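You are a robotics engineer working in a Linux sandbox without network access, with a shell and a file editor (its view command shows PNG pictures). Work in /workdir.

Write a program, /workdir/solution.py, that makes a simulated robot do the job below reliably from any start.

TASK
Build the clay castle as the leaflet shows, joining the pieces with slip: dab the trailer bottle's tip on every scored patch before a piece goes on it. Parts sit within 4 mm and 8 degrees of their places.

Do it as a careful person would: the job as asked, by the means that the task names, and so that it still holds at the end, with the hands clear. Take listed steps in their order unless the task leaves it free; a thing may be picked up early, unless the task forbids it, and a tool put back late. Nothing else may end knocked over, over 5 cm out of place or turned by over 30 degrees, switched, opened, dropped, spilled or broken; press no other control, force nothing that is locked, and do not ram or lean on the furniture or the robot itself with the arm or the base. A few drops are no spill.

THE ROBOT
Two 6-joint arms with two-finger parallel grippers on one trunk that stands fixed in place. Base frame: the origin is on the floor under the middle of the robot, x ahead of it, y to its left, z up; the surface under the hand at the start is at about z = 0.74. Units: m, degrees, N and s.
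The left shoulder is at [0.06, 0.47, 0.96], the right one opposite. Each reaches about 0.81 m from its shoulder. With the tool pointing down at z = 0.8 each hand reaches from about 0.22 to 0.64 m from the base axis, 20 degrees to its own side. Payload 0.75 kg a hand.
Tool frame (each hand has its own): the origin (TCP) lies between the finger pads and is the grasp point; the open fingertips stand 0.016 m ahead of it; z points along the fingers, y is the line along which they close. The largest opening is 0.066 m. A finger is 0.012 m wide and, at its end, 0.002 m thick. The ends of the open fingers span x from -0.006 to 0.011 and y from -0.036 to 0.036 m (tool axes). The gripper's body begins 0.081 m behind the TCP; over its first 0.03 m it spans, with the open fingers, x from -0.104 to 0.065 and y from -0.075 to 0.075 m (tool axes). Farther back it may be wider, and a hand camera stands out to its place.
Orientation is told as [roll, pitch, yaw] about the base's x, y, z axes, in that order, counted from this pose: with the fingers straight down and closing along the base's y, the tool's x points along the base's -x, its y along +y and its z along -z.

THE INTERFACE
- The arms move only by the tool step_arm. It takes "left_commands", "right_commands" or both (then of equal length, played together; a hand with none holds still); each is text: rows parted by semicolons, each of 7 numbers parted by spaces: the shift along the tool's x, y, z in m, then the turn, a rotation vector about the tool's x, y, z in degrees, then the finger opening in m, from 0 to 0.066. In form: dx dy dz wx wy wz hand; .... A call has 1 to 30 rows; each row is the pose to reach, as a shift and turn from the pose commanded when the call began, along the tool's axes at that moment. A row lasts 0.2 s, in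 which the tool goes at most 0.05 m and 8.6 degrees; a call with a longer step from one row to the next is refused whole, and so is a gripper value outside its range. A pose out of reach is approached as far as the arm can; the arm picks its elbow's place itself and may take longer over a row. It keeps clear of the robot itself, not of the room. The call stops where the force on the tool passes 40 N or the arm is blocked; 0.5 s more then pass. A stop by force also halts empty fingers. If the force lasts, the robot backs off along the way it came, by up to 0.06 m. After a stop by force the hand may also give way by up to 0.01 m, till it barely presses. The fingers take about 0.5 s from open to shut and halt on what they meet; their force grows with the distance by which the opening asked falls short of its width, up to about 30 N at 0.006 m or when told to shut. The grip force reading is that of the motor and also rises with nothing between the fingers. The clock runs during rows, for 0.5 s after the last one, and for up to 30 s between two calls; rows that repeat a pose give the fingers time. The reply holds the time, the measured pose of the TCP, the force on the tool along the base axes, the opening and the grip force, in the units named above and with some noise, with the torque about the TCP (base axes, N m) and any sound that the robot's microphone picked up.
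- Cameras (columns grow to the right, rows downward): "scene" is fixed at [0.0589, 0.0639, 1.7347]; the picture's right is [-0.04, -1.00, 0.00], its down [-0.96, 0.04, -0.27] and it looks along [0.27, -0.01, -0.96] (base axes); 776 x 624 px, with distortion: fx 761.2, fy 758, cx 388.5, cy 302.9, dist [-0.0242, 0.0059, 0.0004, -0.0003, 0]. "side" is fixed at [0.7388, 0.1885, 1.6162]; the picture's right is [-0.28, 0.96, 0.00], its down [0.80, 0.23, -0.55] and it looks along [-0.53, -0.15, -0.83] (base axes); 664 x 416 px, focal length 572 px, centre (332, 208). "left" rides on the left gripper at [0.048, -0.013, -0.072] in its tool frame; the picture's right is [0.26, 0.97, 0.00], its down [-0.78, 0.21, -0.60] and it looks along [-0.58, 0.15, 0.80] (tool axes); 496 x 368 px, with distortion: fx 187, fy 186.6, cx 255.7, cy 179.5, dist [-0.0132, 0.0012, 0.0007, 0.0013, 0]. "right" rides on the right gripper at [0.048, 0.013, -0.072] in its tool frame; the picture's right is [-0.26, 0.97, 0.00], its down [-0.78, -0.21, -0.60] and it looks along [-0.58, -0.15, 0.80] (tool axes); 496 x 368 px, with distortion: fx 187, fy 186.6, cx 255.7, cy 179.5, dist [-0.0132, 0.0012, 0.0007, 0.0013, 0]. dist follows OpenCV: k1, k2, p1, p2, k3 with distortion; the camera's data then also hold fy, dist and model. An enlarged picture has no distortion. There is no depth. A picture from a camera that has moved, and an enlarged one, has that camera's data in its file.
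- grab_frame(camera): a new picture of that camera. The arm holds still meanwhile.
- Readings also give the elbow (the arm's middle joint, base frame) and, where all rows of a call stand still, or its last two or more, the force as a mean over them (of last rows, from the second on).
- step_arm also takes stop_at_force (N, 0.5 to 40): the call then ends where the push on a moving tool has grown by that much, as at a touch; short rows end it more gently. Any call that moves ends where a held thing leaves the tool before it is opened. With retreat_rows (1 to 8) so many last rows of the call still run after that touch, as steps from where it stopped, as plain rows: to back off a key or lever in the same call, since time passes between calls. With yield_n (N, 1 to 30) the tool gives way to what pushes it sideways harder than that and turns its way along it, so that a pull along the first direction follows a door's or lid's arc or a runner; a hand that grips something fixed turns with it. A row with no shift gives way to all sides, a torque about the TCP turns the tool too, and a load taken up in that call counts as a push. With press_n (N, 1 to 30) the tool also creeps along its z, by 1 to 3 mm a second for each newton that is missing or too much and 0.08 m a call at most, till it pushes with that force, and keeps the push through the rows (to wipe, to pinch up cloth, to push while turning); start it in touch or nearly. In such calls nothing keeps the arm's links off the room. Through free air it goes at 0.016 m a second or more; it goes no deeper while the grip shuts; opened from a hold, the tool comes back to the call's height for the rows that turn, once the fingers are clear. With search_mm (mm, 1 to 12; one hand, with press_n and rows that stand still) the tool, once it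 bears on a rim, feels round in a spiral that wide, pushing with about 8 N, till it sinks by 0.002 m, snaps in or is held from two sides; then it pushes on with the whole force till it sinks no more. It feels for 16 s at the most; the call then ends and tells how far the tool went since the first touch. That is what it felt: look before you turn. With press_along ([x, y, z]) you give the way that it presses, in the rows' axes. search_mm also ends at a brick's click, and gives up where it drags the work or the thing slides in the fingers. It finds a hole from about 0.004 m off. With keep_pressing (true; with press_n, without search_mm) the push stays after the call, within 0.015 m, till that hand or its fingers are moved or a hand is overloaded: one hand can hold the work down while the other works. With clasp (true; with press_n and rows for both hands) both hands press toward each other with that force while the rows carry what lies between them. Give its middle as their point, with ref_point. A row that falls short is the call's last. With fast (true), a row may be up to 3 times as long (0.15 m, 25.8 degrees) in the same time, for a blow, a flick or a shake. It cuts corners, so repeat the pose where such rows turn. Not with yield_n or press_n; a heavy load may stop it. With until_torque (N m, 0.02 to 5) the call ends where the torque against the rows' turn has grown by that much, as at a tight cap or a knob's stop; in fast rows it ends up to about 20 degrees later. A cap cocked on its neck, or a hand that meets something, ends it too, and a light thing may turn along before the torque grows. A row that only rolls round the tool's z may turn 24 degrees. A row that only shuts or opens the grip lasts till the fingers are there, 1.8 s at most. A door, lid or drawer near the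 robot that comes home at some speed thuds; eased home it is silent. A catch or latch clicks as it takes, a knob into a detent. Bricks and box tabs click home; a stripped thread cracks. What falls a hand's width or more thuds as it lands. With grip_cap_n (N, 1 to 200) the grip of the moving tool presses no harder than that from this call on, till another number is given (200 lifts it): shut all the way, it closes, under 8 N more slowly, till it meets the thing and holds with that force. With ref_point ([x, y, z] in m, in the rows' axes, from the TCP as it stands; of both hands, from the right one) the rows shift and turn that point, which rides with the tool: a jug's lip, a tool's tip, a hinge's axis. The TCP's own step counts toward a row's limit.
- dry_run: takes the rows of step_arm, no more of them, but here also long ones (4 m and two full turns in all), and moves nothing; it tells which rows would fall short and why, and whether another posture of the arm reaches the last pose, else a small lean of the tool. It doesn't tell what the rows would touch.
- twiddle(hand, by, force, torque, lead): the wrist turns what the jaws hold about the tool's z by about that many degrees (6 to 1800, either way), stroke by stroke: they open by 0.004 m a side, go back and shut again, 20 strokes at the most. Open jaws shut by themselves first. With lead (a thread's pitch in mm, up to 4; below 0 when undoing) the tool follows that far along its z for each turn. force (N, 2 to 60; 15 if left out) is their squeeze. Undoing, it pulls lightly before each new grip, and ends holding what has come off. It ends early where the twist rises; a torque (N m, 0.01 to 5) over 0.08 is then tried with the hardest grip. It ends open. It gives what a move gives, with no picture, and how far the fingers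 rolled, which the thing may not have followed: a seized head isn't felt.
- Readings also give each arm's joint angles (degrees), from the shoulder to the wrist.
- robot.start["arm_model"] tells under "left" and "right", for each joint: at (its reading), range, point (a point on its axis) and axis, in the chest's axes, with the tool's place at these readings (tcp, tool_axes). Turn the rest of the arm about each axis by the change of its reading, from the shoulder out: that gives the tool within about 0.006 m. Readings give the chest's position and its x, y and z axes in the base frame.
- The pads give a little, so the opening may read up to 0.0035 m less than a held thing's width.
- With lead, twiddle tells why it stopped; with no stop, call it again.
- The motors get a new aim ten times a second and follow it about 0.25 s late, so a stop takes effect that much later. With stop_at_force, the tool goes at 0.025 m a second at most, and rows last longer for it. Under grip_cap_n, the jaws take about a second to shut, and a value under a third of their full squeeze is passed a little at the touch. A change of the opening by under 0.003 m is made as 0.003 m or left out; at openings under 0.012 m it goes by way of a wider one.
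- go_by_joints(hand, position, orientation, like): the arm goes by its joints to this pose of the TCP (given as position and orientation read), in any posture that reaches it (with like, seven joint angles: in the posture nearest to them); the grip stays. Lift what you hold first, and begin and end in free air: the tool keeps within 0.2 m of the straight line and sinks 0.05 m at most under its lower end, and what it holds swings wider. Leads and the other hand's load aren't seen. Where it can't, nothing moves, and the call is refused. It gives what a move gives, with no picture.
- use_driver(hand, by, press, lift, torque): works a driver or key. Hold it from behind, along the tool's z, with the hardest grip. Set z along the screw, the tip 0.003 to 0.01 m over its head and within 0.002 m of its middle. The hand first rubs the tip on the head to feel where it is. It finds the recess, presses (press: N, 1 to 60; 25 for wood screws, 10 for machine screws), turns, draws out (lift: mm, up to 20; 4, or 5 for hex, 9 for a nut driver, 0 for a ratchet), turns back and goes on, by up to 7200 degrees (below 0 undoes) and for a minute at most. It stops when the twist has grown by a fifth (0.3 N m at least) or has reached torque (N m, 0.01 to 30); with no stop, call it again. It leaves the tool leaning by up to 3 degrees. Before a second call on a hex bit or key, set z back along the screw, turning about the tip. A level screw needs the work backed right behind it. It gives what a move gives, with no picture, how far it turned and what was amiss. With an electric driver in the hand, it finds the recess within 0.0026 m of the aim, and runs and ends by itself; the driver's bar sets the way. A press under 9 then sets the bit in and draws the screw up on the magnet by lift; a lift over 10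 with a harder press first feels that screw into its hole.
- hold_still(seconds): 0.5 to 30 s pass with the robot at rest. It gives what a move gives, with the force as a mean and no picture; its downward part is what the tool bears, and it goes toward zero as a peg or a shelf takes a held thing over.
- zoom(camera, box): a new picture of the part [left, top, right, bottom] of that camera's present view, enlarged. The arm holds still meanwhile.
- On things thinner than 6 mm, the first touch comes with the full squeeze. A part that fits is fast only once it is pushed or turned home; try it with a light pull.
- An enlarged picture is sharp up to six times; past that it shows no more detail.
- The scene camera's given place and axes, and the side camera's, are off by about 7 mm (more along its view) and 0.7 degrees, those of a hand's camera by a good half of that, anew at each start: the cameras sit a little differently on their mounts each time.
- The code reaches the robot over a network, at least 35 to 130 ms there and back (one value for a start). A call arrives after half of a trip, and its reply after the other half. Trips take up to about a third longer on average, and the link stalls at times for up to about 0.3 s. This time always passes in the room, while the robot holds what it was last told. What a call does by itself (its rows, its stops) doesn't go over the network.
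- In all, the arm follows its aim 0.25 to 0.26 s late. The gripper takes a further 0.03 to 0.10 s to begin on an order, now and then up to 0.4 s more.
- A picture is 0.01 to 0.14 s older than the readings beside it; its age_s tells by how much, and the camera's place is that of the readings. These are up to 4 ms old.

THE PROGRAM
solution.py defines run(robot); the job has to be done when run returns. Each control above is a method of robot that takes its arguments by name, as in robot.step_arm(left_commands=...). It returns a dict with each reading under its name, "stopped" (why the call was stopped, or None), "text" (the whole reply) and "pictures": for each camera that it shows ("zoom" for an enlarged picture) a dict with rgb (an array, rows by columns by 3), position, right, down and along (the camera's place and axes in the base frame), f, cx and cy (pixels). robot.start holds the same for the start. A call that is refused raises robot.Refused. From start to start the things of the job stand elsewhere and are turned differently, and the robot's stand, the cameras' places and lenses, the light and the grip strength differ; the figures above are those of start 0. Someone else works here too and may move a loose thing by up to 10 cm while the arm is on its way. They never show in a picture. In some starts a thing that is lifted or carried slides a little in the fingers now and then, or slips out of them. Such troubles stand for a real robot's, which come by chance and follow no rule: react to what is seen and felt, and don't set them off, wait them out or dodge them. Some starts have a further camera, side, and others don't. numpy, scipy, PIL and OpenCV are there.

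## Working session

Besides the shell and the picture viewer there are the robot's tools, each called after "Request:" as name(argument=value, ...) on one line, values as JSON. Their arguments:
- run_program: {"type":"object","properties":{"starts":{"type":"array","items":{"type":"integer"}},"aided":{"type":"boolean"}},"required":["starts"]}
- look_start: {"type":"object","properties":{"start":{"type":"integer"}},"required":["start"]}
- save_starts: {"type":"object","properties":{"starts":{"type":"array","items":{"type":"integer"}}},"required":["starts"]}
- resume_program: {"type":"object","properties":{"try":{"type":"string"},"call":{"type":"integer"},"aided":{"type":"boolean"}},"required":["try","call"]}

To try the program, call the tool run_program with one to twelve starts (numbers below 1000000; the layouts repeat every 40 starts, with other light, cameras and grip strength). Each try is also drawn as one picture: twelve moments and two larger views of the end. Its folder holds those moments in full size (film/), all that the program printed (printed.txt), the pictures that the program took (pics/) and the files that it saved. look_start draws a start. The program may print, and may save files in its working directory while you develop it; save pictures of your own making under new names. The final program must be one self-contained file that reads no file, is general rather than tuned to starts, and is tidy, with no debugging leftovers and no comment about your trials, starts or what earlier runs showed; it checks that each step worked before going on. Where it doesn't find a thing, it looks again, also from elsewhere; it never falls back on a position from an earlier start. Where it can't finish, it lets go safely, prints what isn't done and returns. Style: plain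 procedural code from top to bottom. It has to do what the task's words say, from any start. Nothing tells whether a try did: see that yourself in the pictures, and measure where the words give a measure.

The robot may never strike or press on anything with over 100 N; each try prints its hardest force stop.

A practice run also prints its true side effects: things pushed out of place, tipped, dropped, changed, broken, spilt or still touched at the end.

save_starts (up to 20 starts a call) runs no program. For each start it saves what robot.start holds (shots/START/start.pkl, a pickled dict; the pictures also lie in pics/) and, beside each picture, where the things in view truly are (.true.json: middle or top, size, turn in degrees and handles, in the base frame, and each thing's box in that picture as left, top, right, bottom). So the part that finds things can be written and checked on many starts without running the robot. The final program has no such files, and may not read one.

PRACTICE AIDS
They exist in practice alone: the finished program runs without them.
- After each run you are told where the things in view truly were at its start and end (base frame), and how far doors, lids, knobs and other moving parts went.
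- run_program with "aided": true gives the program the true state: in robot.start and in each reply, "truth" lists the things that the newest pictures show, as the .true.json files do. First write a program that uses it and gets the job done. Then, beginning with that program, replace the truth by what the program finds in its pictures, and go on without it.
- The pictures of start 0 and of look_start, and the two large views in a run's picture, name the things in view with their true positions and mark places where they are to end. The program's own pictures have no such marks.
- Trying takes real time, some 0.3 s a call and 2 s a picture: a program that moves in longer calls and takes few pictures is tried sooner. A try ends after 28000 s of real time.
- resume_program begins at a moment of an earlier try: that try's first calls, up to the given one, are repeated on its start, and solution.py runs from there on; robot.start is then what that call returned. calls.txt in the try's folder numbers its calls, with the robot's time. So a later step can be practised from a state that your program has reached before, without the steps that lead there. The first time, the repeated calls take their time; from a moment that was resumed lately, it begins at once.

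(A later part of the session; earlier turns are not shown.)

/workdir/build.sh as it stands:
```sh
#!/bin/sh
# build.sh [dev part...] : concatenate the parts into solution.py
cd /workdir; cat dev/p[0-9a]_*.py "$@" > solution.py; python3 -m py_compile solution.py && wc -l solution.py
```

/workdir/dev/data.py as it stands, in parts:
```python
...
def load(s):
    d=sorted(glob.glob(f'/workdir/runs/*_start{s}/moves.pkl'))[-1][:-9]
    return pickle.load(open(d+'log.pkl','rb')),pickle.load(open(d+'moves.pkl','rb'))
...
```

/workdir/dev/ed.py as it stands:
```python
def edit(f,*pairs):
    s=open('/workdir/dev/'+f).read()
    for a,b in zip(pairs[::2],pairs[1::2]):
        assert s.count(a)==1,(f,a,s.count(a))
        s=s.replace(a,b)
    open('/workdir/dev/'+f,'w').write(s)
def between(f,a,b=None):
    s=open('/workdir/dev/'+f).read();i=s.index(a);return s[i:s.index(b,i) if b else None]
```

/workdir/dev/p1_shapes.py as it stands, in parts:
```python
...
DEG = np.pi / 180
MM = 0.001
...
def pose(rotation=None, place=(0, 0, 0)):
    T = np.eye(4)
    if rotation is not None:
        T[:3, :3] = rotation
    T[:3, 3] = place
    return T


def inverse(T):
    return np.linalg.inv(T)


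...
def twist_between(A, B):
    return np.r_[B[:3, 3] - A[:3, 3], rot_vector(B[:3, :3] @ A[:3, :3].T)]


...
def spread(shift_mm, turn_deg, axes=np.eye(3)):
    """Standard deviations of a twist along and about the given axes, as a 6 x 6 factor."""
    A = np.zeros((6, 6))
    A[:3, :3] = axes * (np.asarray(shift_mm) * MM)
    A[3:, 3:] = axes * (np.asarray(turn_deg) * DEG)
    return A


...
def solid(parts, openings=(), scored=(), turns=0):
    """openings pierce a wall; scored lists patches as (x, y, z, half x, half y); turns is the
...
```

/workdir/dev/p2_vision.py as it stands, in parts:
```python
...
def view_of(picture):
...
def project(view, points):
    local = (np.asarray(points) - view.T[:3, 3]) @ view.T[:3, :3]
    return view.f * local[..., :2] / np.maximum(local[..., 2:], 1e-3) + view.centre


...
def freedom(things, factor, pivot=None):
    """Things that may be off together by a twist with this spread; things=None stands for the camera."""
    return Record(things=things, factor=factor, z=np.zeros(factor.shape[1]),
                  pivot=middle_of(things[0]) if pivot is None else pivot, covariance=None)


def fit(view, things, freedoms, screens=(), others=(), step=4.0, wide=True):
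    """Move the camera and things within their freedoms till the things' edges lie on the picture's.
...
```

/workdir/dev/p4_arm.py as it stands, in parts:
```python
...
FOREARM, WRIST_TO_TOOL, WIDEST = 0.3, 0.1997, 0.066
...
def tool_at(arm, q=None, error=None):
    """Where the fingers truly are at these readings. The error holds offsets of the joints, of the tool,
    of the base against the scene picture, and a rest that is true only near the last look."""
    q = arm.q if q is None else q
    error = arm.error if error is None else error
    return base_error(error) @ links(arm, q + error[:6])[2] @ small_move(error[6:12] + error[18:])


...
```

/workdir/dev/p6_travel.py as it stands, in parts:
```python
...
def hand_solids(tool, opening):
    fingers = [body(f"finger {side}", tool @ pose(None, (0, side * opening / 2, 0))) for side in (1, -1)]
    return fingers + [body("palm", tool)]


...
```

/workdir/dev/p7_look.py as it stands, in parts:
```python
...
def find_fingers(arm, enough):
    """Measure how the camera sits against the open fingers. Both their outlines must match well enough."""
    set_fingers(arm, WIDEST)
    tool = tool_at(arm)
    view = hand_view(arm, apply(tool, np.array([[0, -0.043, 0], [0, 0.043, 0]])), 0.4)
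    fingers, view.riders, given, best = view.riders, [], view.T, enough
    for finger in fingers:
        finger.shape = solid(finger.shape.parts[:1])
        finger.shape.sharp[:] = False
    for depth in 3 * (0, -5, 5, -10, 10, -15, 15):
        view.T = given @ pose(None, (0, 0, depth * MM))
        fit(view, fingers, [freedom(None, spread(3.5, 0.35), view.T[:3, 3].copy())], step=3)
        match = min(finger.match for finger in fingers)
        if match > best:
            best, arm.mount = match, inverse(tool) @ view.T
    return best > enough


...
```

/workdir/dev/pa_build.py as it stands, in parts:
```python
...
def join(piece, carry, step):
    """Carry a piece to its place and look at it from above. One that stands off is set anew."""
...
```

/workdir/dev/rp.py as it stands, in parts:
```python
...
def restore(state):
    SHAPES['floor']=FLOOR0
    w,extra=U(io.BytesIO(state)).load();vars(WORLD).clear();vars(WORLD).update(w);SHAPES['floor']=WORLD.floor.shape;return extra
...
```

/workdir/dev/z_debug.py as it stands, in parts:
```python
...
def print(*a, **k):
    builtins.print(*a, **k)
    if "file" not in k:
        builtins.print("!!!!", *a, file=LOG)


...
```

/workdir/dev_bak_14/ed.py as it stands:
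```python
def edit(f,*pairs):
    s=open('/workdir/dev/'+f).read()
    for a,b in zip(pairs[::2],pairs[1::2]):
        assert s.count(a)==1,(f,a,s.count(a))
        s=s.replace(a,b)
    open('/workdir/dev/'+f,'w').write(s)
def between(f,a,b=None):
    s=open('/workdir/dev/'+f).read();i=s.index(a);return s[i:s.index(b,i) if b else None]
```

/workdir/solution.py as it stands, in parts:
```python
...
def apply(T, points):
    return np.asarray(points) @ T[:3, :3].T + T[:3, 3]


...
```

View /tmp/a.png

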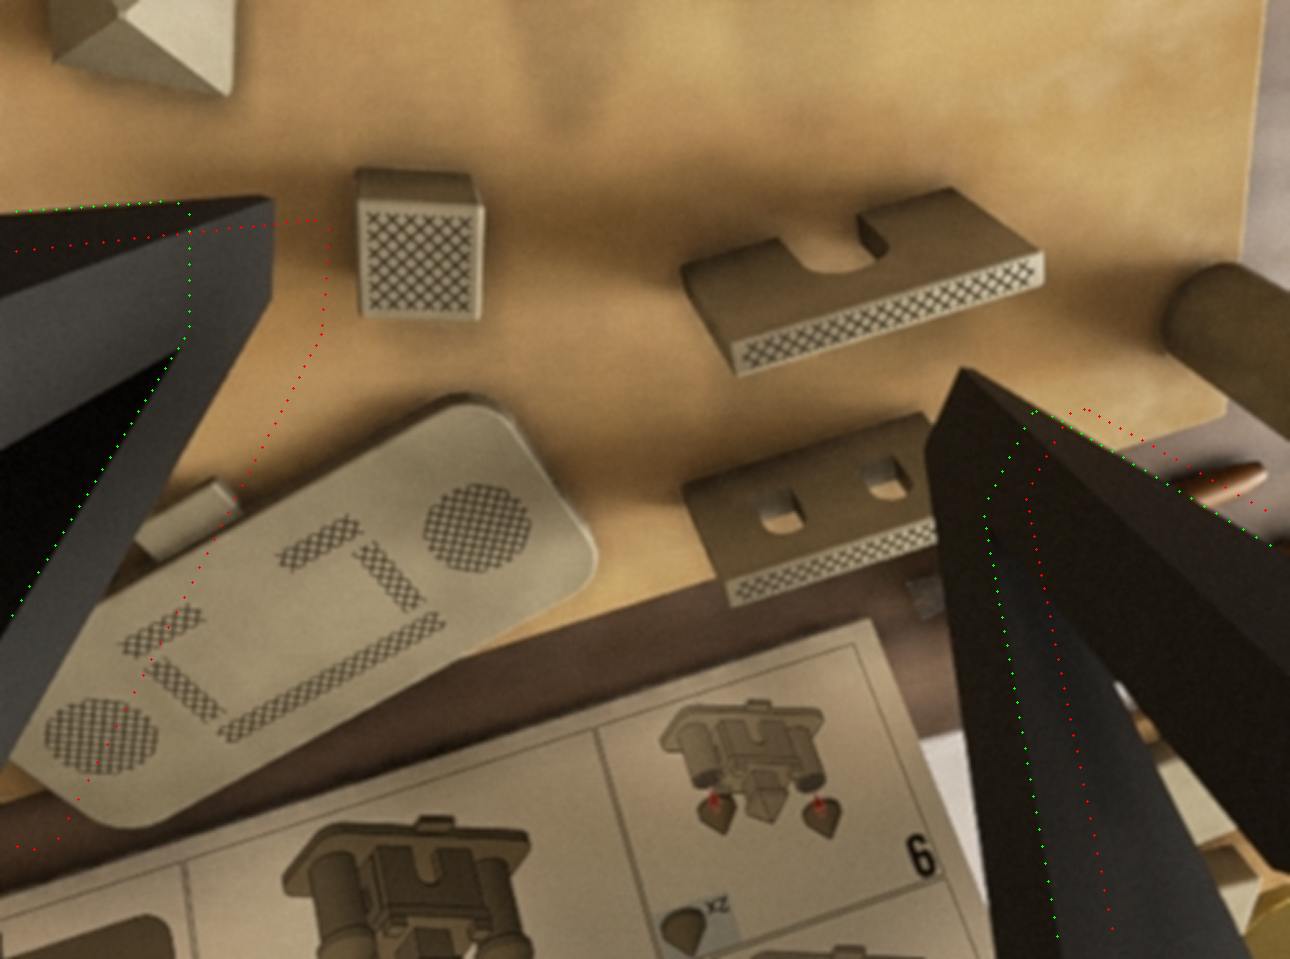

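```bash
cd /workdir/dev; nproc; cat rp.py | head -30; grep -n "def edge_points" -A32 p2_vision.py | head -60; cat > /tmp/h.py <<'E'
exec(open('/workdir/dev/rp.py').read())
import multiprocessing as mp
S=pickle.load(open('/tmp/fingerset.pkl','rb'))
d='/workdir/runs/082_start7049'
state,meta,png,truth=pickle.load(open(d+'/L002.pkl','rb'));arm=restore(state)[0]
v=view_of(dict(meta,rgb=np.zeros((2,2,3),np.uint8)));nominal=inverse(tool_at(arm))@v.T
js=sorted(glob.glob(d+'/pics/*_zoom.json'))
for f in js[7:10]:
    S.append(dict(run='7049',arm='left',meta=json.load(open(f)),pic=f[:-4]+'png',nominal=nominal,found=arm.mount))
def one(r):
    v=view_of(dict(r['meta'],rgb=cv2.imread(r['pic'])[...,::-1].copy()))
    fingers=hand_solids(np.eye(4),WIDEST)[:2]
    for g in fingers: g.shape=solid(g.shape.parts[:1]);g.shape.sharp[:]=False
    res=[]
    for depth in 3*(0,-5,5,-10,10,-15,15):
        v.T=r['nominal']@pose(None,(0,0,depth*MM))
        fit(v,fingers,[freedom(None,spread(3.5,0.35),v.T[:3,3].copy())],step=3)
        tips=project(v,np.array([[0,-.033,.016],[0,.033,.016]]))
        res.append(([g.match for g in fingers],twist_between(r['nominal'],v.T)/([MM]*3+[DEG]*3),np.linalg.norm(tips[0]-tips[1])/r['meta']['f'],v.T))
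    return res
print(len(S))
with mp.Pool(8) as p: R=p.map(one,S)
pickle.dump((S,R),open('/tmp/fingerres.pkl','wb'))
for r,res in zip(S,R):
    res=sorted(res,key=lambda x:-min(x[0]));keep=[]
    for x in res:
        if min(x[0])>0.62 and all(np.linalg.norm(x[1][:3]-y[1][:3])>2 for y in keep): keep.append(x)
    if len(keep)!=1 or min(keep[0][0])<0.88:
        print(r['run'][-12:],r['arm'],' | '.join('%.2f %.2f %s gap %.3f'%(*x[0],x[1][:3].round(1),x[2]) for x in keep))
print(np.std([max(res,key=lambda x:min(x[0]))[1] for res in R],0))
E
time python3 /tmp/h.py
```

```text
2
exec(open('/workdir/dev/dbg.py').read())
import io
class Rob:
    class Refused(Exception): pass
class U(pickle.Unpickler):
    def persistent_load(s,p):
        return {'robot':lambda:Rob(),'shape':lambda:SHAPES[p[1]],'fixed':lambda:{'platform':PLATFORM,'table':TABLE}[p[1]],'rgb':lambda:None}[p[0]]()
FLOOR0=SHAPES['floor']
def restore(state):
    SHAPES['floor']=FLOOR0
    w,extra=U(io.BytesIO(state)).load();vars(WORLD).clear();vars(WORLD).update(w);SHAPES['floor']=WORLD.floor.shape;return extra
def rundir(run): return glob.glob('/workdir/runs/%s*'%run)[0] if not os.path.isdir('/workdir/runs/'+run) else '/workdir/runs/'+run
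def load_look(run,n):
    state,meta,png,truth=pickle.load(open('%s/L%03d.pkl'%(rundir(run),n),'rb'))
    args=restore(state);pic=dict(meta,rgb=cv2.imdecode(png,1))
    WORLD.robot.zoom=lambda **k:{'pictures':{'zoom':pic}}
    return args,truth
def load_plan(run,n):
    state,cam,jpg=pickle.load(open('%s/P%03d.pkl'%(rundir(run),n),'rb'))
    args=restore(state);return make_view(cv2.imdecode(jpg,1),*cam),args[0]
def tw(A,B):
    t=twist_between(A,B);return '%s%s'%((t[:3]/MM).round(1),(t[3:]/DEG).round(1))
def cached_plan(s):
    jpg,cam,B,L,lay=pickle.load(open('/workdir/plans/%d.pkl'%s,'rb'))
    return make_view(cv2.imdecode(jpg,1),*cam),body('board',B),body('leaflet',L),lay
119:def edge_points(view, thing, step, others=(), screens=(), plain=False):
120-    """Points about step pixels apart on the thing's visible edges, with the edges' normals in the picture.
121-
122-    plain leaves out the openings and takes nothing as hidden but what faces away."""
123-    shape, eye = thing.shape, view.T[:3, 3]
124-    facing = shape.faces @ np.r_[apply(inverse(thing.T), eye), 1] > 0
125-    drawn = (facing[:, 0] != facing[:, 1]) | (facing[:, 0] & shape.sharp)
126-    ends = apply(thing.T, shape.ends[drawn & ~(shape.pierced & (plain or not thing.known))])
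127-    depth = np.maximum((ends.mean(1) - eye) @ view.T[:3, 2], 0.04)
128-    sight = ends.mean(1) - eye
129-    across = np.cross(ends[:, 1] - ends[:, 0], sight / np.linalg.norm(sight, axis=1)[:, None])
130-    run = np.r_[0, np.cumsum(np.minimum(np.linalg.norm(across, axis=1) * view.f / depth, 2000))]
131-    marks = np.arange(step / 2, run[-1], step)
132-    edge = np.searchsorted(run, marks) - 1
133-    tangents = ends[edge, 1] - ends[edge, 0]
134-    points = ends[edge, 0] + tangents * ((marks - run[edge]) / np.diff(run)[edge])[:, None]
135-    pixels = project(view, points)
136-    keep = ((pixels > 4) & (pixels < view.size - 5)).all(1) & ((points - eye) @ view.T[:3, 2] > 0.02)
137-    if not plain:
138-        keep[keep] = ~hidden(eye, points[keep], [thing] + [t for t in others if t is not thing])
139-        keep[keep] = ~hidden(eye, points[keep], screens, 1.2 * MM)
140-    points, pixels = points[keep], pixels[keep]
141-    way = project(view, points + 1e-3 * tangents[keep]) - pixels
142-    normals = way[:, ::-1] * [1, -1] / np.maximum(np.linalg.norm(way, axis=1), 1e-12)[:, None]
143-    return points, pixels, normals
144-
145-
146-def direction_layer(normals):
147-    return np.round(np.arctan2(normals[:, 1], normals[:, 0]) * 8 / np.pi).astype(np.int32) % 8
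148-
149-
150-def pixel_flow(view, points, pivot):
151-    """How the points' pixels move with a twist about the pivot (n x 2 x 6)."""
205
040_start100 left 1.00 1.00 [ 4.1  4.1 -5.5] gap 0.622 | 0.70 0.86 [-0.4  2.4  4.6] gap 0.686
040_start107 left 0.99 0.97 [-2.3 -4.   2.2] gap 0.666 | 0.81 0.84 [-3.9  0.9  8.9] gap 0.722
040_start108 left 0.99 0.99 [-1.2 -0.2 -2.7] gap 0.642 | 0.85 0.83 [-3.4  4.8  5.3] gap 0.703
040_start108 right 1.00 0.99 [ 4.2 -3.4 -3.9] gap 0.622 | 0.92 0.65 [-0.4  0.7  8.5] gap 0.697 | 0.63 0.98 [ 3.9 -4.2 -1.8] gap 0.635
040_start109 left 1.00 1.00 [-1.9  0.8  1.1] gap 0.667 | 0.86 0.83 [-4.1  6.1  8.9] gap 0.732
040_start139 left 0.99 0.95 [-7.   1.5 -3. ] gap 0.666 | 0.85 0.81 [-9.1  6.4  5.5] gap 0.735
040_start139 right 0.99 0.98 [ 1.8  2.9 -7.3] gap 0.607 | 0.90 0.77 [-3.3  4.8  5. ] gap 0.683
040_start72 left 0.99 1.00 [-2.4  0.3 -0.2] gap 0.660 | 0.74 0.86 [-7.  -1.8 11.7] gap 0.746
040_start72 right 0.97 0.96 [ 4.   3.8 -0.4] gap 0.627 | 0.97 0.69 [ 6.2  1.9 -5.9] gap 0.599
040_start80 left 1.00 1.00 [-1.4  2.4 -3.3] gap 0.648 | 0.64 1.00 [-1.9  2.  -0.7] gap 0.663
040_start80 right 1.00 1.00 [-0.7  0.1 -0.5] gap 0.651 | 0.70 0.99 [-1.2 -1.1  1.4] gap 0.665 | 0.92 0.68 [-5.6  2.2 11.2] gap 0.733
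040_start88 right 1.00 0.95 [ 4.3 -5.5 -5.6] gap 0.619 | 0.73 0.96 [ 3.8 -6.4 -3.3] gap 0.633 | 0.84 0.63 [-0.4 -2.9  5. ] gap 0.685
041_start120 left 1.00 0.97 [ 1.4 -3.9 -4.3] gap 0.621 | 0.89 0.87 [-0.4  1.1  2.4] gap 0.670
041_start120 right 0.95 1.00 [ 3.9  2.5 -7.6] gap 0.595 | 0.85 0.88 [ 2.  -2.2 -0.6] gap 0.641 | 0.84 0.83 [-3.4  3.3 12.5] gap 0.725
041_start145 left 0.99 0.98 [ 0.2  1.7 -4.4] gap 0.630 | 0.85 0.80 [-2.   6.7  3.9] gap 0.690 | 0.82 0.80 [-6.4  1.7 15.5] gap 0.775
041_start145 right 1.00 0.96 [-5.  -1.2 -3.1] gap 0.655 | 0.87 0.78 [-9.7  1.2  9. ] gap 0.740
041_start41 left 1.00 1.00 [-1.3  1.5  1.5] gap 0.668 | 0.65 1.00 [-2.1  0.6  3.9] gap 0.683
041_start55 left 0.99 0.98 [ 1.   4.  -4.2] gap 0.637 | 0.64 0.86 [-3.5  2.2  6. ] gap 0.705 | 0.63 0.99 [ 0.1  3.1 -2. ] gap 0.650
041_start58 left 1.00 0.97 [ 3.3 -2.9 -3.9] gap 0.620 | 0.88 0.87 [1.4 2.3 3.1] gap 0.671
041_start58 right 0.98 0.98 [-3.1  3.9  3. ] gap 0.668 | 0.85 0.82 [-4.9 -0.8  9.4] gap 0.722
041_start63 left 1.00 0.96 [ 2.3 -0.6 -9.4] gap 0.599 | 0.88 0.84 [ 0.3  4.3 -1.7] gap 0.650 | 0.83 0.84 [-4.3 -0.6 10.7] gap 0.730
041_start73 right 0.93 1.00 [-0.4  6.7 -8.2] gap 0.603 | 0.90 0.71 [-7.1  5.9 11.4] gap 0.735 | 0.87 0.69 [-5.8  8.4  5.6] gap 0.687
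041_start74 left 1.00 0.99 [ 2.   2.3 -5.8] gap 0.622 | 0.71 0.99 [ 1.3  1.7 -3.2] gap 0.635 | 0.69 0.67 [-1.5  5.3  4.5] gap 0.694
041_start74 right 1.00 0.99 [ 0.5 -0.2 -1.7] gap 0.641 | 0.95 0.63 [ 2.4 -2.1 -6.9] gap 0.613
42_start2010 left 1.00 0.94 [-0.1 -2.3 -1.6] gap 0.640 | 0.87 0.67 [-2.5  0.9  5.1] gap 0.691
42_start2010 right 1.00 1.00 [-0.2  0.4  0.4] gap 0.655 | 0.81 0.86 [-2.2 -4.5  8. ] gap 0.715
42_start2022 right 1.00 1.00 [-2.  -2.8  1. ] gap 0.668 | 0.85 0.63 [-6.5 -1.3 11.3] gap 0.745
42_start2032 left 0.99 1.00 [ 0.4  1.1 -2.9] gap 0.641 | 0.68 0.87 [-4.3 -1.   8.6] gap 0.719
42_start2032 right 0.97 0.98 [-1.2 -1.7 -1. ] gap 0.654 | 0.85 0.69 [-5.8 -0.2  9.8] gap 0.731 | 0.64 0.83 [-3.2 -2.9 -0. ] gap 0.668
42_start2034 left 0.97 0.95 [-3.5 -6.1 -0.5] gap 0.650 | 0.81 0.68 [-5.1 -1.4  7.3] gap 0.710
42_start2037 right 1.00 1.00 [ 2. -0. -0.] gap 0.644 | 0.64 0.86 [-0.6 -2.9  6.4] gap 0.694
42_start2039 left 1.00 0.98 [ 1.6 -0.6 -2.6] gap 0.633 | 0.79 0.83 [-5.3 -0.8 16.9] gap 0.778
42_start2039 right 0.98 0.99 [ 3.6 -0.3 -6.3] gap 0.608 | 0.86 0.84 [-3.4  0.2 13.5] gap 0.743
45_start2048 right 0.97 0.93 [-1.2  1.7 -2.9] gap 0.638 | 0.86 0.67 [-6.4  4.1 10.2] gap 0.727
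45_start2049 left 1.00 0.96 [-1.8 -1.8 -6.5] gap 0.625 | 0.87 0.86 [-8.2 -1.5 13.5] gap 0.767 | 0.87 0.85 [-3.8  3.   0.9] gap 0.678
45_start2060 left 0.98 0.97 [-1.3 -4.  -3.6] gap 0.633 | 0.83 0.90 [-6.2 -6.2  9.2] gap 0.718
45_start2060 right 1.00 1.00 [-5.8 -0.3 -2.7] gap 0.655 | 0.70 0.69 [-5.9 -1.3 -4.7] gap 0.646 | 0.88 0.68 [-10.2   1.    8.9] gap 0.737
45_start2064 left 0.99 1.00 [ 2.9  4.6 -6.6] gap 0.620 | 0.78 1.00 [ 2.   3.6 -3.2] gap 0.638
45_start2067 left 1.00 0.99 [-1.7  1.9  3.7] gap 0.684 | 0.70 0.87 [ 1.   4.8 -3.3] gap 0.641
45_start2069 left 1.00 1.00 [-4.4  3.3 -1.9] gap 0.666 | 0.80 0.86 [-9.  -0.9 11.4] gap 0.757
45_start2069 right 0.99 0.99 [-2.4  2.  -1.7] gap 0.642 | 0.89 0.76 [-7.4  4.  10.5] gap 0.727 | 0.71 1.00 [-2.9  1.1  0.4] gap 0.656
45_start2075 left 1.00 0.97 [ 4.6 -1.1 -3.2] gap 0.620 | 0.85 0.82 [-2.4 -1.3 16.2] gap 0.758
45_start2108 right 1.00 0.98 [-1.   0.3 -0.2] gap 0.650 | 0.87 0.69 [-5.9  2.5 11.7] gap 0.734
47_start3018 left 1.00 0.99 [ 2.9  1.  -5.5] gap 0.617 | 0.87 0.83 [0.6 6.3 2.6] gap 0.674 | 0.80 0.83 [-3.8  1.3 14. ] gap 0.754 | 0.64 0.98 [ 2.   0.1 -2.6] gap 0.632
47_start3039 right 1.00 0.97 [-2.8 -3.5 -3.1] gap 0.653 | 0.85 0.71 [-7.2 -0.9  8.7] gap 0.733
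48_start3021 left 1.00 0.97 [-0.4 -0.4 -1.3] gap 0.651 | 0.84 0.84 [-2.5  4.7  6.7] gap 0.713
48_start3021 right 0.99 0.99 [ 0.8 -0.9  2.5] gap 0.659 | 0.69 1.00 [ 0.4 -1.8  4.4] gap 0.672
48_start3049 left 1.00 0.98 [-4.3 -1.9 -0.9] gap 0.660 | 0.85 0.83 [-6.2  2.9  6.3] gap 0.718
48_start3072 left 1.00 1.00 [ 4.3  1.4 -0.5] gap 0.638 | 0.62 0.70 [-1.  -0.6  8.3] gap 0.702
48_start3072 right 0.99 0.98 [-1.2  1.3  1. ] gap 0.659 | 0.85 0.72 [-6.3  3.6 13.1] gap 0.747
49_start4009 left 0.94 0.97 [-4.9  0.4 -8.2] gap 0.631 | 0.86 0.90 [-7.   5.1 -0.3] gap 0.688 | 0.89 0.86 [-11.3   0.5  12.3] gap 0.780 | 0.74 0.95 [ -3.9   1.4 -13.4] gap 0.605 | 0.74 0.76 [-4.6  0.8 -6.1] gap 0.641 | 0.70 0.99 [-5.2 -1.1 -6.8] gap 0.637
49_start4009 right 0.97 0.99 [ 6.8  1.5 -8.3] gap 0.596 | 0.69 0.82 [-0.9  1.2 12. ] gap 0.732 | 0.66 0.98 [ 6.1  0.2 -5.9] gap 0.611 | 0.64 0.64 [0.7 3.1 6.1] gap 0.685
49_start4010 left 1.00 1.00 [-2.6  5.3 -0.5] gap 0.670 | 0.75 1.00 [-3.3  4.6  2.1] gap 0.686 | 0.69 0.80 [-2.8  6.8  3.3] gap 0.694
49_start4010 right 1.00 0.99 [-3.3 -0.3 -1.5] gap 0.657 | 0.68 0.92 [-3.8 -1.1  0.9] gap 0.673
49_start4014 right 0.99 0.98 [ 3.2  0.1 -2. ] gap 0.629 | 0.88 0.67 [-1.6  1.3  8.6] gap 0.701 | 0.66 0.97 [ 2.7 -1.  -0.1] gap 0.642
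49_start4024 left 0.94 0.95 [-1.9  2.4 -7.1] gap 0.628 | 0.88 0.83 [-8.3  2.6 13.1] gap 0.774 | 0.85 0.81 [-4.3  7.3  1.6] gap 0.690
49_start4024 right 1.00 0.99 [-5.1 -2.8  3.8] gap 0.698 | 0.72 0.99 [-5.7 -4.   5.6] gap 0.713
49_start4031 right 1.00 0.96 [ 0.9  0.2 -5. ] gap 0.621 | 0.80 0.82 [-4.8  4.5  9.1] gap 0.707 | 0.90 0.63 [-3.9  1.8  6.6] gap 0.696 | 0.63 0.97 [ 0.4 -1.  -2.6] gap 0.636
49_start4032 left 0.97 0.95 [-0.8 -3.  -1. ] gap 0.645 | 0.72 0.82 [-2.9 -0.9  8.1] gap 0.708 | 0.72 0.89 [-5.7 -5.2 11.6] gap 0.733
49_start4032 right 0.98 0.97 [2.  1.4 4.3] gap 0.664 | 0.98 0.66 [2.2 0.9 2.2] gap 0.652
50_start4010 left 1.00 1.00 [-2.7  5.1 -0.4] gap 0.670 | 0.77 1.00 [-3.3  4.4  2.1] gap 0.686
50_start4010 right 1.00 0.99 [-3.6 -0.5 -1.1] gap 0.657 | 0.67 0.97 [-4.2 -1.3  0.9] gap 0.671
51_start4003 left 0.98 0.99 [ 0.  -1.4 -0.7] gap 0.649 | 0.84 0.82 [-2.1  3.3  7. ] gap 0.708
51_start4010 left 1.00 1.00 [-2.7  5.3 -0.5] gap 0.670 | 0.72 1.00 [-3.4  4.6  2.1] gap 0.686
51_start4010 right 0.99 0.99 [-3.6 -0.6 -1.1] gap 0.657 | 0.85 0.68 [-8.3  1.6 11.2] gap 0.744
52_start4009 left 0.94 0.97 [-4.9  0.6 -8.6] gap 0.631 | 0.86 0.88 [-7.   5.3 -0.7] gap 0.688 | 0.91 0.86 [-11.4   0.7  11.9] gap 0.780 | 0.82 0.88 [-7.2  3.4  0.7] gap 0.695 | 0.68 0.85 [ -2.    3.  -18.4] gap 0.582
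52_start4009 right 0.96 0.99 [ 6.9  1.7 -8.2] gap 0.596 | 0.89 0.83 [-0.5  2.5 11.3] gap 0.724 | 0.89 0.63 [1.5 4.1 3.8] gap 0.668
52_start4014 right 1.00 0.98 [ 3.2 -0.  -2.6] gap 0.629 | 0.89 0.67 [-1.6  1.3  8.1] gap 0.701 | 0.67 0.98 [ 2.7 -1.1 -0.7] gap 0.641
52_start4032 left 0.98 0.95 [-1.2 -2.7 -1. ] gap 0.645 | 0.73 0.84 [-3.3 -0.7  8.1] gap 0.708 | 0.69 0.89 [-6.1 -4.9 11.5] gap 0.732
52_start4032 right 0.98 0.97 [2.2 1.6 4.6] gap 0.664 | 0.97 0.68 [2.5 1.1 2.2] gap 0.651
54_start4047 left 0.98 0.92 [-3.8  2.9  3.5] gap 0.696 | 0.77 0.79 [-0.8  6.  -5.1] gap 0.643
54_start4047 right 0.99 0.98 [-2.5  0.1 -3.2] gap 0.641 | 0.71 0.97 [-2.9 -0.6 -1.3] gap 0.653 | 0.91 0.69 [-7.3  2.3  9.2] gap 0.725
54_start4054 right 0.98 0.97 [ 0.5  0.8 -3.6] gap 0.629 | 0.88 0.81 [-1.6 -3.6  3.9] gap 0.683
54_start4060 left 1.00 1.00 [ 5.9  1.9 -2.8] gap 0.624 | 0.83 0.79 [-1.1  1.7 16.4] gap 0.764
54_start4066 left 1.00 0.98 [ 4.5 -0.7 -2.2] gap 0.623 | 0.68 0.64 [1.2 1.8 6. ] gap 0.682
56_start5040 left 1.00 0.97 [ 3.9 -1.4 -2.8] gap 0.622 | 0.87 0.65 [1.7 2.6 4.1] gap 0.672
56_start5040 right 1.00 0.98 [-4.1 -0.5 -3.7] gap 0.650 | 0.89 0.84 [-9.2  3.8 10.7] gap 0.745
56_start5046 left 0.93 1.00 [ 4.2  0.1 -1.7] gap 0.627 | 0.82 0.81 [-2.8  0.1 17. ] gap 0.765
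56_start5049 left 1.00 0.96 [-1.6 -1.3 -6.6] gap 0.623 | 0.87 0.85 [-3.5  3.5  0.9] gap 0.676 | 0.83 0.84 [-8.1 -1.1 13.6] gap 0.766
56_start5049 right 1.00 0.97 [-2.3  1.6  1.4] gap 0.664 | 0.68 0.98 [-2.8  0.8  3.2] gap 0.677
56_start5051 left 1.00 0.97 [ 1.5 -1.7 -4.1] gap 0.624 | 0.86 0.84 [-0.4  3.3  3.3] gap 0.677 | 0.76 0.63 [-1.1  1.3  6.3] gap 0.694
56_start5051 right 0.99 0.96 [-0.1 -0.  -2.9] gap 0.634 | 0.87 0.64 [-5.3  3.   9.8] gap 0.718
56_start5053 right 0.99 1.00 [-2.6  1.1  1.5] gap 0.665 | 0.67 0.99 [-3.1 -0.   3.2] gap 0.678
56_start5056 left 0.99 0.98 [ 1.6 -0.3 -6.5] gap 0.616 | 0.91 0.86 [-5.  -0.4 13.3] gap 0.753 | 0.77 0.89 [-3.  -2.   4.7] gap 0.687
56_start5059 left 0.99 0.97 [-5.7 -3.3  1.9] gap 0.677 | 0.85 0.84 [-7.3  1.2  9. ] gap 0.737
56_start5059 right 1.00 1.00 [ 0.9 -0.  -2.6] gap 0.635 | 0.81 0.79 [-4.8  4.2 10.9] gap 0.723
56_start5064 right 0.99 0.95 [-3.2 -4.1 -5.1] gap 0.645 | 0.85 0.82 [-8.   0.6  8.1] gap 0.730
56_start5067 left 0.99 0.97 [ 0.8 -1.6 -4.8] gap 0.628 | 0.93 0.84 [-1.2  3.4  2.5] gap 0.682 | 0.74 0.90 [-4.  -3.3  6.9] gap 0.705
56_start5067 right 0.96 1.00 [-1.1  3.3 -1.8] gap 0.639 | 0.89 0.65 [-6.3  5.  10.5] gap 0.725
57_start5014 left 1.00 0.97 [ 4.1  1.  -8.4] gap 0.600 | 0.87 0.86 [-2.8  0.9 11.4] gap 0.731 | 0.89 0.83 [ 1.8  6.1 -0.3] gap 0.653
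57_start5014 right 0.98 0.97 [ 2.8  2.  -5.8] gap 0.609 | 0.88 0.82 [-4.2  2.4 14.3] gap 0.746 | 0.64 0.95 [ 2.2  0.8 -3.1] gap 0.626
57_start5019 left 1.00 0.96 [  8.4   0.5 -10.4] gap 0.599 | 0.90 0.82 [1.2 0.1 9. ] gap 0.727
57_start5019 right 1.00 1.00 [ 0.6  0.3 -0.9] gap 0.644 | 0.90 0.68 [-4.3  1.9 10.2] gap 0.722
57_start5021 left 1.00 0.96 [-1.3 -2.6 -3.4] gap 0.636 | 0.87 0.89 [-3.3  2.2  4. ] gap 0.691
57_start5035 left 1.00 1.00 [-2.6  0.1 -0.8] gap 0.660 | 0.74 0.80 [-4.8  2.6  8.9] gap 0.732
57_start5040 left 1.00 0.97 [ 4.  -1.4 -2.9] gap 0.622 | 0.87 0.67 [1.7 2.7 4. ] gap 0.672
57_start5040 right 1.00 0.95 [-4.2 -0.6 -3.7] gap 0.650 | 0.88 0.84 [-9.3  3.7 10.7] gap 0.745
57_start5072 left 0.98 0.94 [ 5.6 -3.3 -8.1] gap 0.594 | 0.90 0.85 [-1.5 -3.7 11.3] gap 0.719 | 0.65 0.87 [ 0.6 -4.3  3. ] gap 0.662
58_start5019 left 1.00 0.97 [  8.5   0.3 -10.2] gap 0.599 | 0.87 0.82 [1.3 0.  9.2] gap 0.727
58_start5019 right 0.99 0.99 [ 0.7  0.3 -1.1] gap 0.644 | 0.69 0.99 [ 0.1 -1.2  1.1] gap 0.660 | 0.92 0.68 [-4.2  2.1 10.2] gap 0.723
58_start6000 left 1.00 1.00 [ 3.8  1.6 -6.5] gap 0.609 | 0.88 0.85 [1.4 7.  1.8] gap 0.666 | 0.91 0.82 [-3.1  1.7 13. ] gap 0.743 | 0.67 1.00 [ 2.9  0.7 -3.2] gap 0.626 | 0.66 0.85 [0.1 5.3 4.9] gap 0.686
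58_start6006 right 0.98 0.99 [1.7 3.7 2.9] gap 0.653 | 0.83 0.85 [ 0.  -1.4  9.3] gap 0.706
58_start6009 right 1.00 1.00 [-2.  -0.5 -1.6] gap 0.649 | 0.82 0.84 [-4.2 -5.4  6.2] gap 0.709
58_start6013 left 0.94 0.94 [-2.  -2.9 -7.2] gap 0.620 | 0.85 0.86 [-4.1  1.6 -0.1] gap 0.671 | 0.83 0.86 [-8.8 -3.  13.1] gap 0.762 | 0.75 0.64 [-4.7  0.1  3.6] gap 0.691
58_start6013 right 0.97 1.00 [-4.7  2.9 -2.8] gap 0.645 | 0.85 0.87 [-6.4 -1.5  4.4] gap 0.699 | 0.87 0.65 [-9.4  4.7 10. ] gap 0.733
58_start6028 left 1.00 0.97 [-2.7 -3.3 -1.3] gap 0.652 | 0.91 0.87 [-4.5  1.5  5.8] gap 0.708
58_start6030 left 1.00 0.97 [ 3.6 -0.7 -5.6] gap 0.613 | 0.85 0.82 [1.4 4.6 2.1] gap 0.666 | 0.78 0.81 [-3.3 -0.8 13.9] gap 0.747
58_start6030 right 0.99 0.99 [1.5 2.5 2.3] gap 0.650 | 0.67 0.99 [1.1 1.5 4. ] gap 0.662
58_start6035 right 1.00 1.00 [ 3.  -2.7  0.9] gap 0.648 | 0.85 0.63 [-1.7 -0.9 10.8] gap 0.719
7049 left 0.86 0.85 [-3.   7.6  9.5] gap 0.736 | 0.87 0.84 [-0.7  2.6  1.8] gap 0.672 | 0.80 1.00 [  3.7   7.3 -10. ] gap 0.605 | 0.62 0.87 [-0.5  4.6  0.2] gap 0.665
7049 left 0.81 0.87 [-0.5  2.6  1.9] gap 0.671 | 0.79 1.00 [  3.7   7.4 -10. ] gap 0.605
7049 left 0.84 0.99 [  3.5   7.  -10.1] gap 0.605 | 0.94 0.84 [-3.1  7.6  9.3] gap 0.736 | 0.79 0.89 [-0.6  2.5  1.8] gap 0.671 | 0.63 0.87 [-0.5  4.4  0.4] gap 0.665
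[3.359 2.59  4.357 0.236 0.246 0.289]
real	4m3.816s
user	7m25.967s
sys	0m18.053s
```

```bash
cd /workdir/dev; cat > /tmp/e.py <<'E'
from ed import *
edit('p7_look.py',
'''    """Measure how the camera sits against the open fingers. Both their outlines must match well enough."""
''','''    """Measure how the camera sits against the open fingers. Both their outlines must match well enough.
    The hollows in the fingers have nearly the same outline, so a narrow gap between the tips speaks for a fit."""
''',
'''    fingers, view.riders, given, best = view.riders, [], view.T, enough
''','''    fingers, view.riders, given, fits = view.riders, [], view.T, []
    tips = apply(tool, np.array([[0, -WIDEST / 2, 0.016], [0, WIDEST / 2, 0.016]]))
''',
'''        if match > best:
            best, arm.mount = match, inverse(tool) @ view.T
    return best > enough
''','''        between = np.linalg.norm(np.diff(project(view, tips), axis=0)) / view.f
        fits.append((match - 1.5 * between, match, inverse(tool) @ view.T))
    _, match, mount = max(fits, key=lambda entry: entry[0])
    if match > enough:
        arm.mount = mount
    return match > enough
''')
E
PYTHONPATH=. python3 /tmp/e.py; grep -n "^WIDEST\|WIDEST *=" p*.py; cd ..; ./build.sh; awk 'length>120' solution.py | head; python3 -c "
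import pickle,numpy as np
S,R=pickle.load(open('/tmp/fingerres.pkl','rb'))
for r,res in zip(S,R):
    a=max(res,key=lambda x:min(x[0]));b=max(res,key=lambda x:min(x[0])-1.5*x[2])
    if np.linalg.norm(a[1][:3]-b[1][:3])>0.9 or min(b[0])<0.9: print(r['run'],r['arm'],np.round(a[0],2),a[1][:3].round(1),np.round(b[0],2),b[1][:3].round(1))
"; python3 -m pyflakes solution.py 2>&1 | head; grep -c "debug\|truth" solution.py; cp solution.py dev/final_candidate_3.txt
```

```text
p4_arm.py:7:FOREARM, WRIST_TO_TOOL, WIDEST = 0.3, 0.1997, 0.066
2604 solution.py
7049 left [0.86 0.85] [-3.   7.6  9.5] [0.8 1. ] [  3.7   7.3 -10. ]
7049 left [0.81 0.87] [-0.5  2.6  1.9] [0.79 1.  ] [  3.7   7.4 -10. ]
7049 left [0.84 0.99] [  3.5   7.  -10.1] [0.84 0.99] [  3.5   7.  -10.1]
python3.13: No module named pyflakes
0
```

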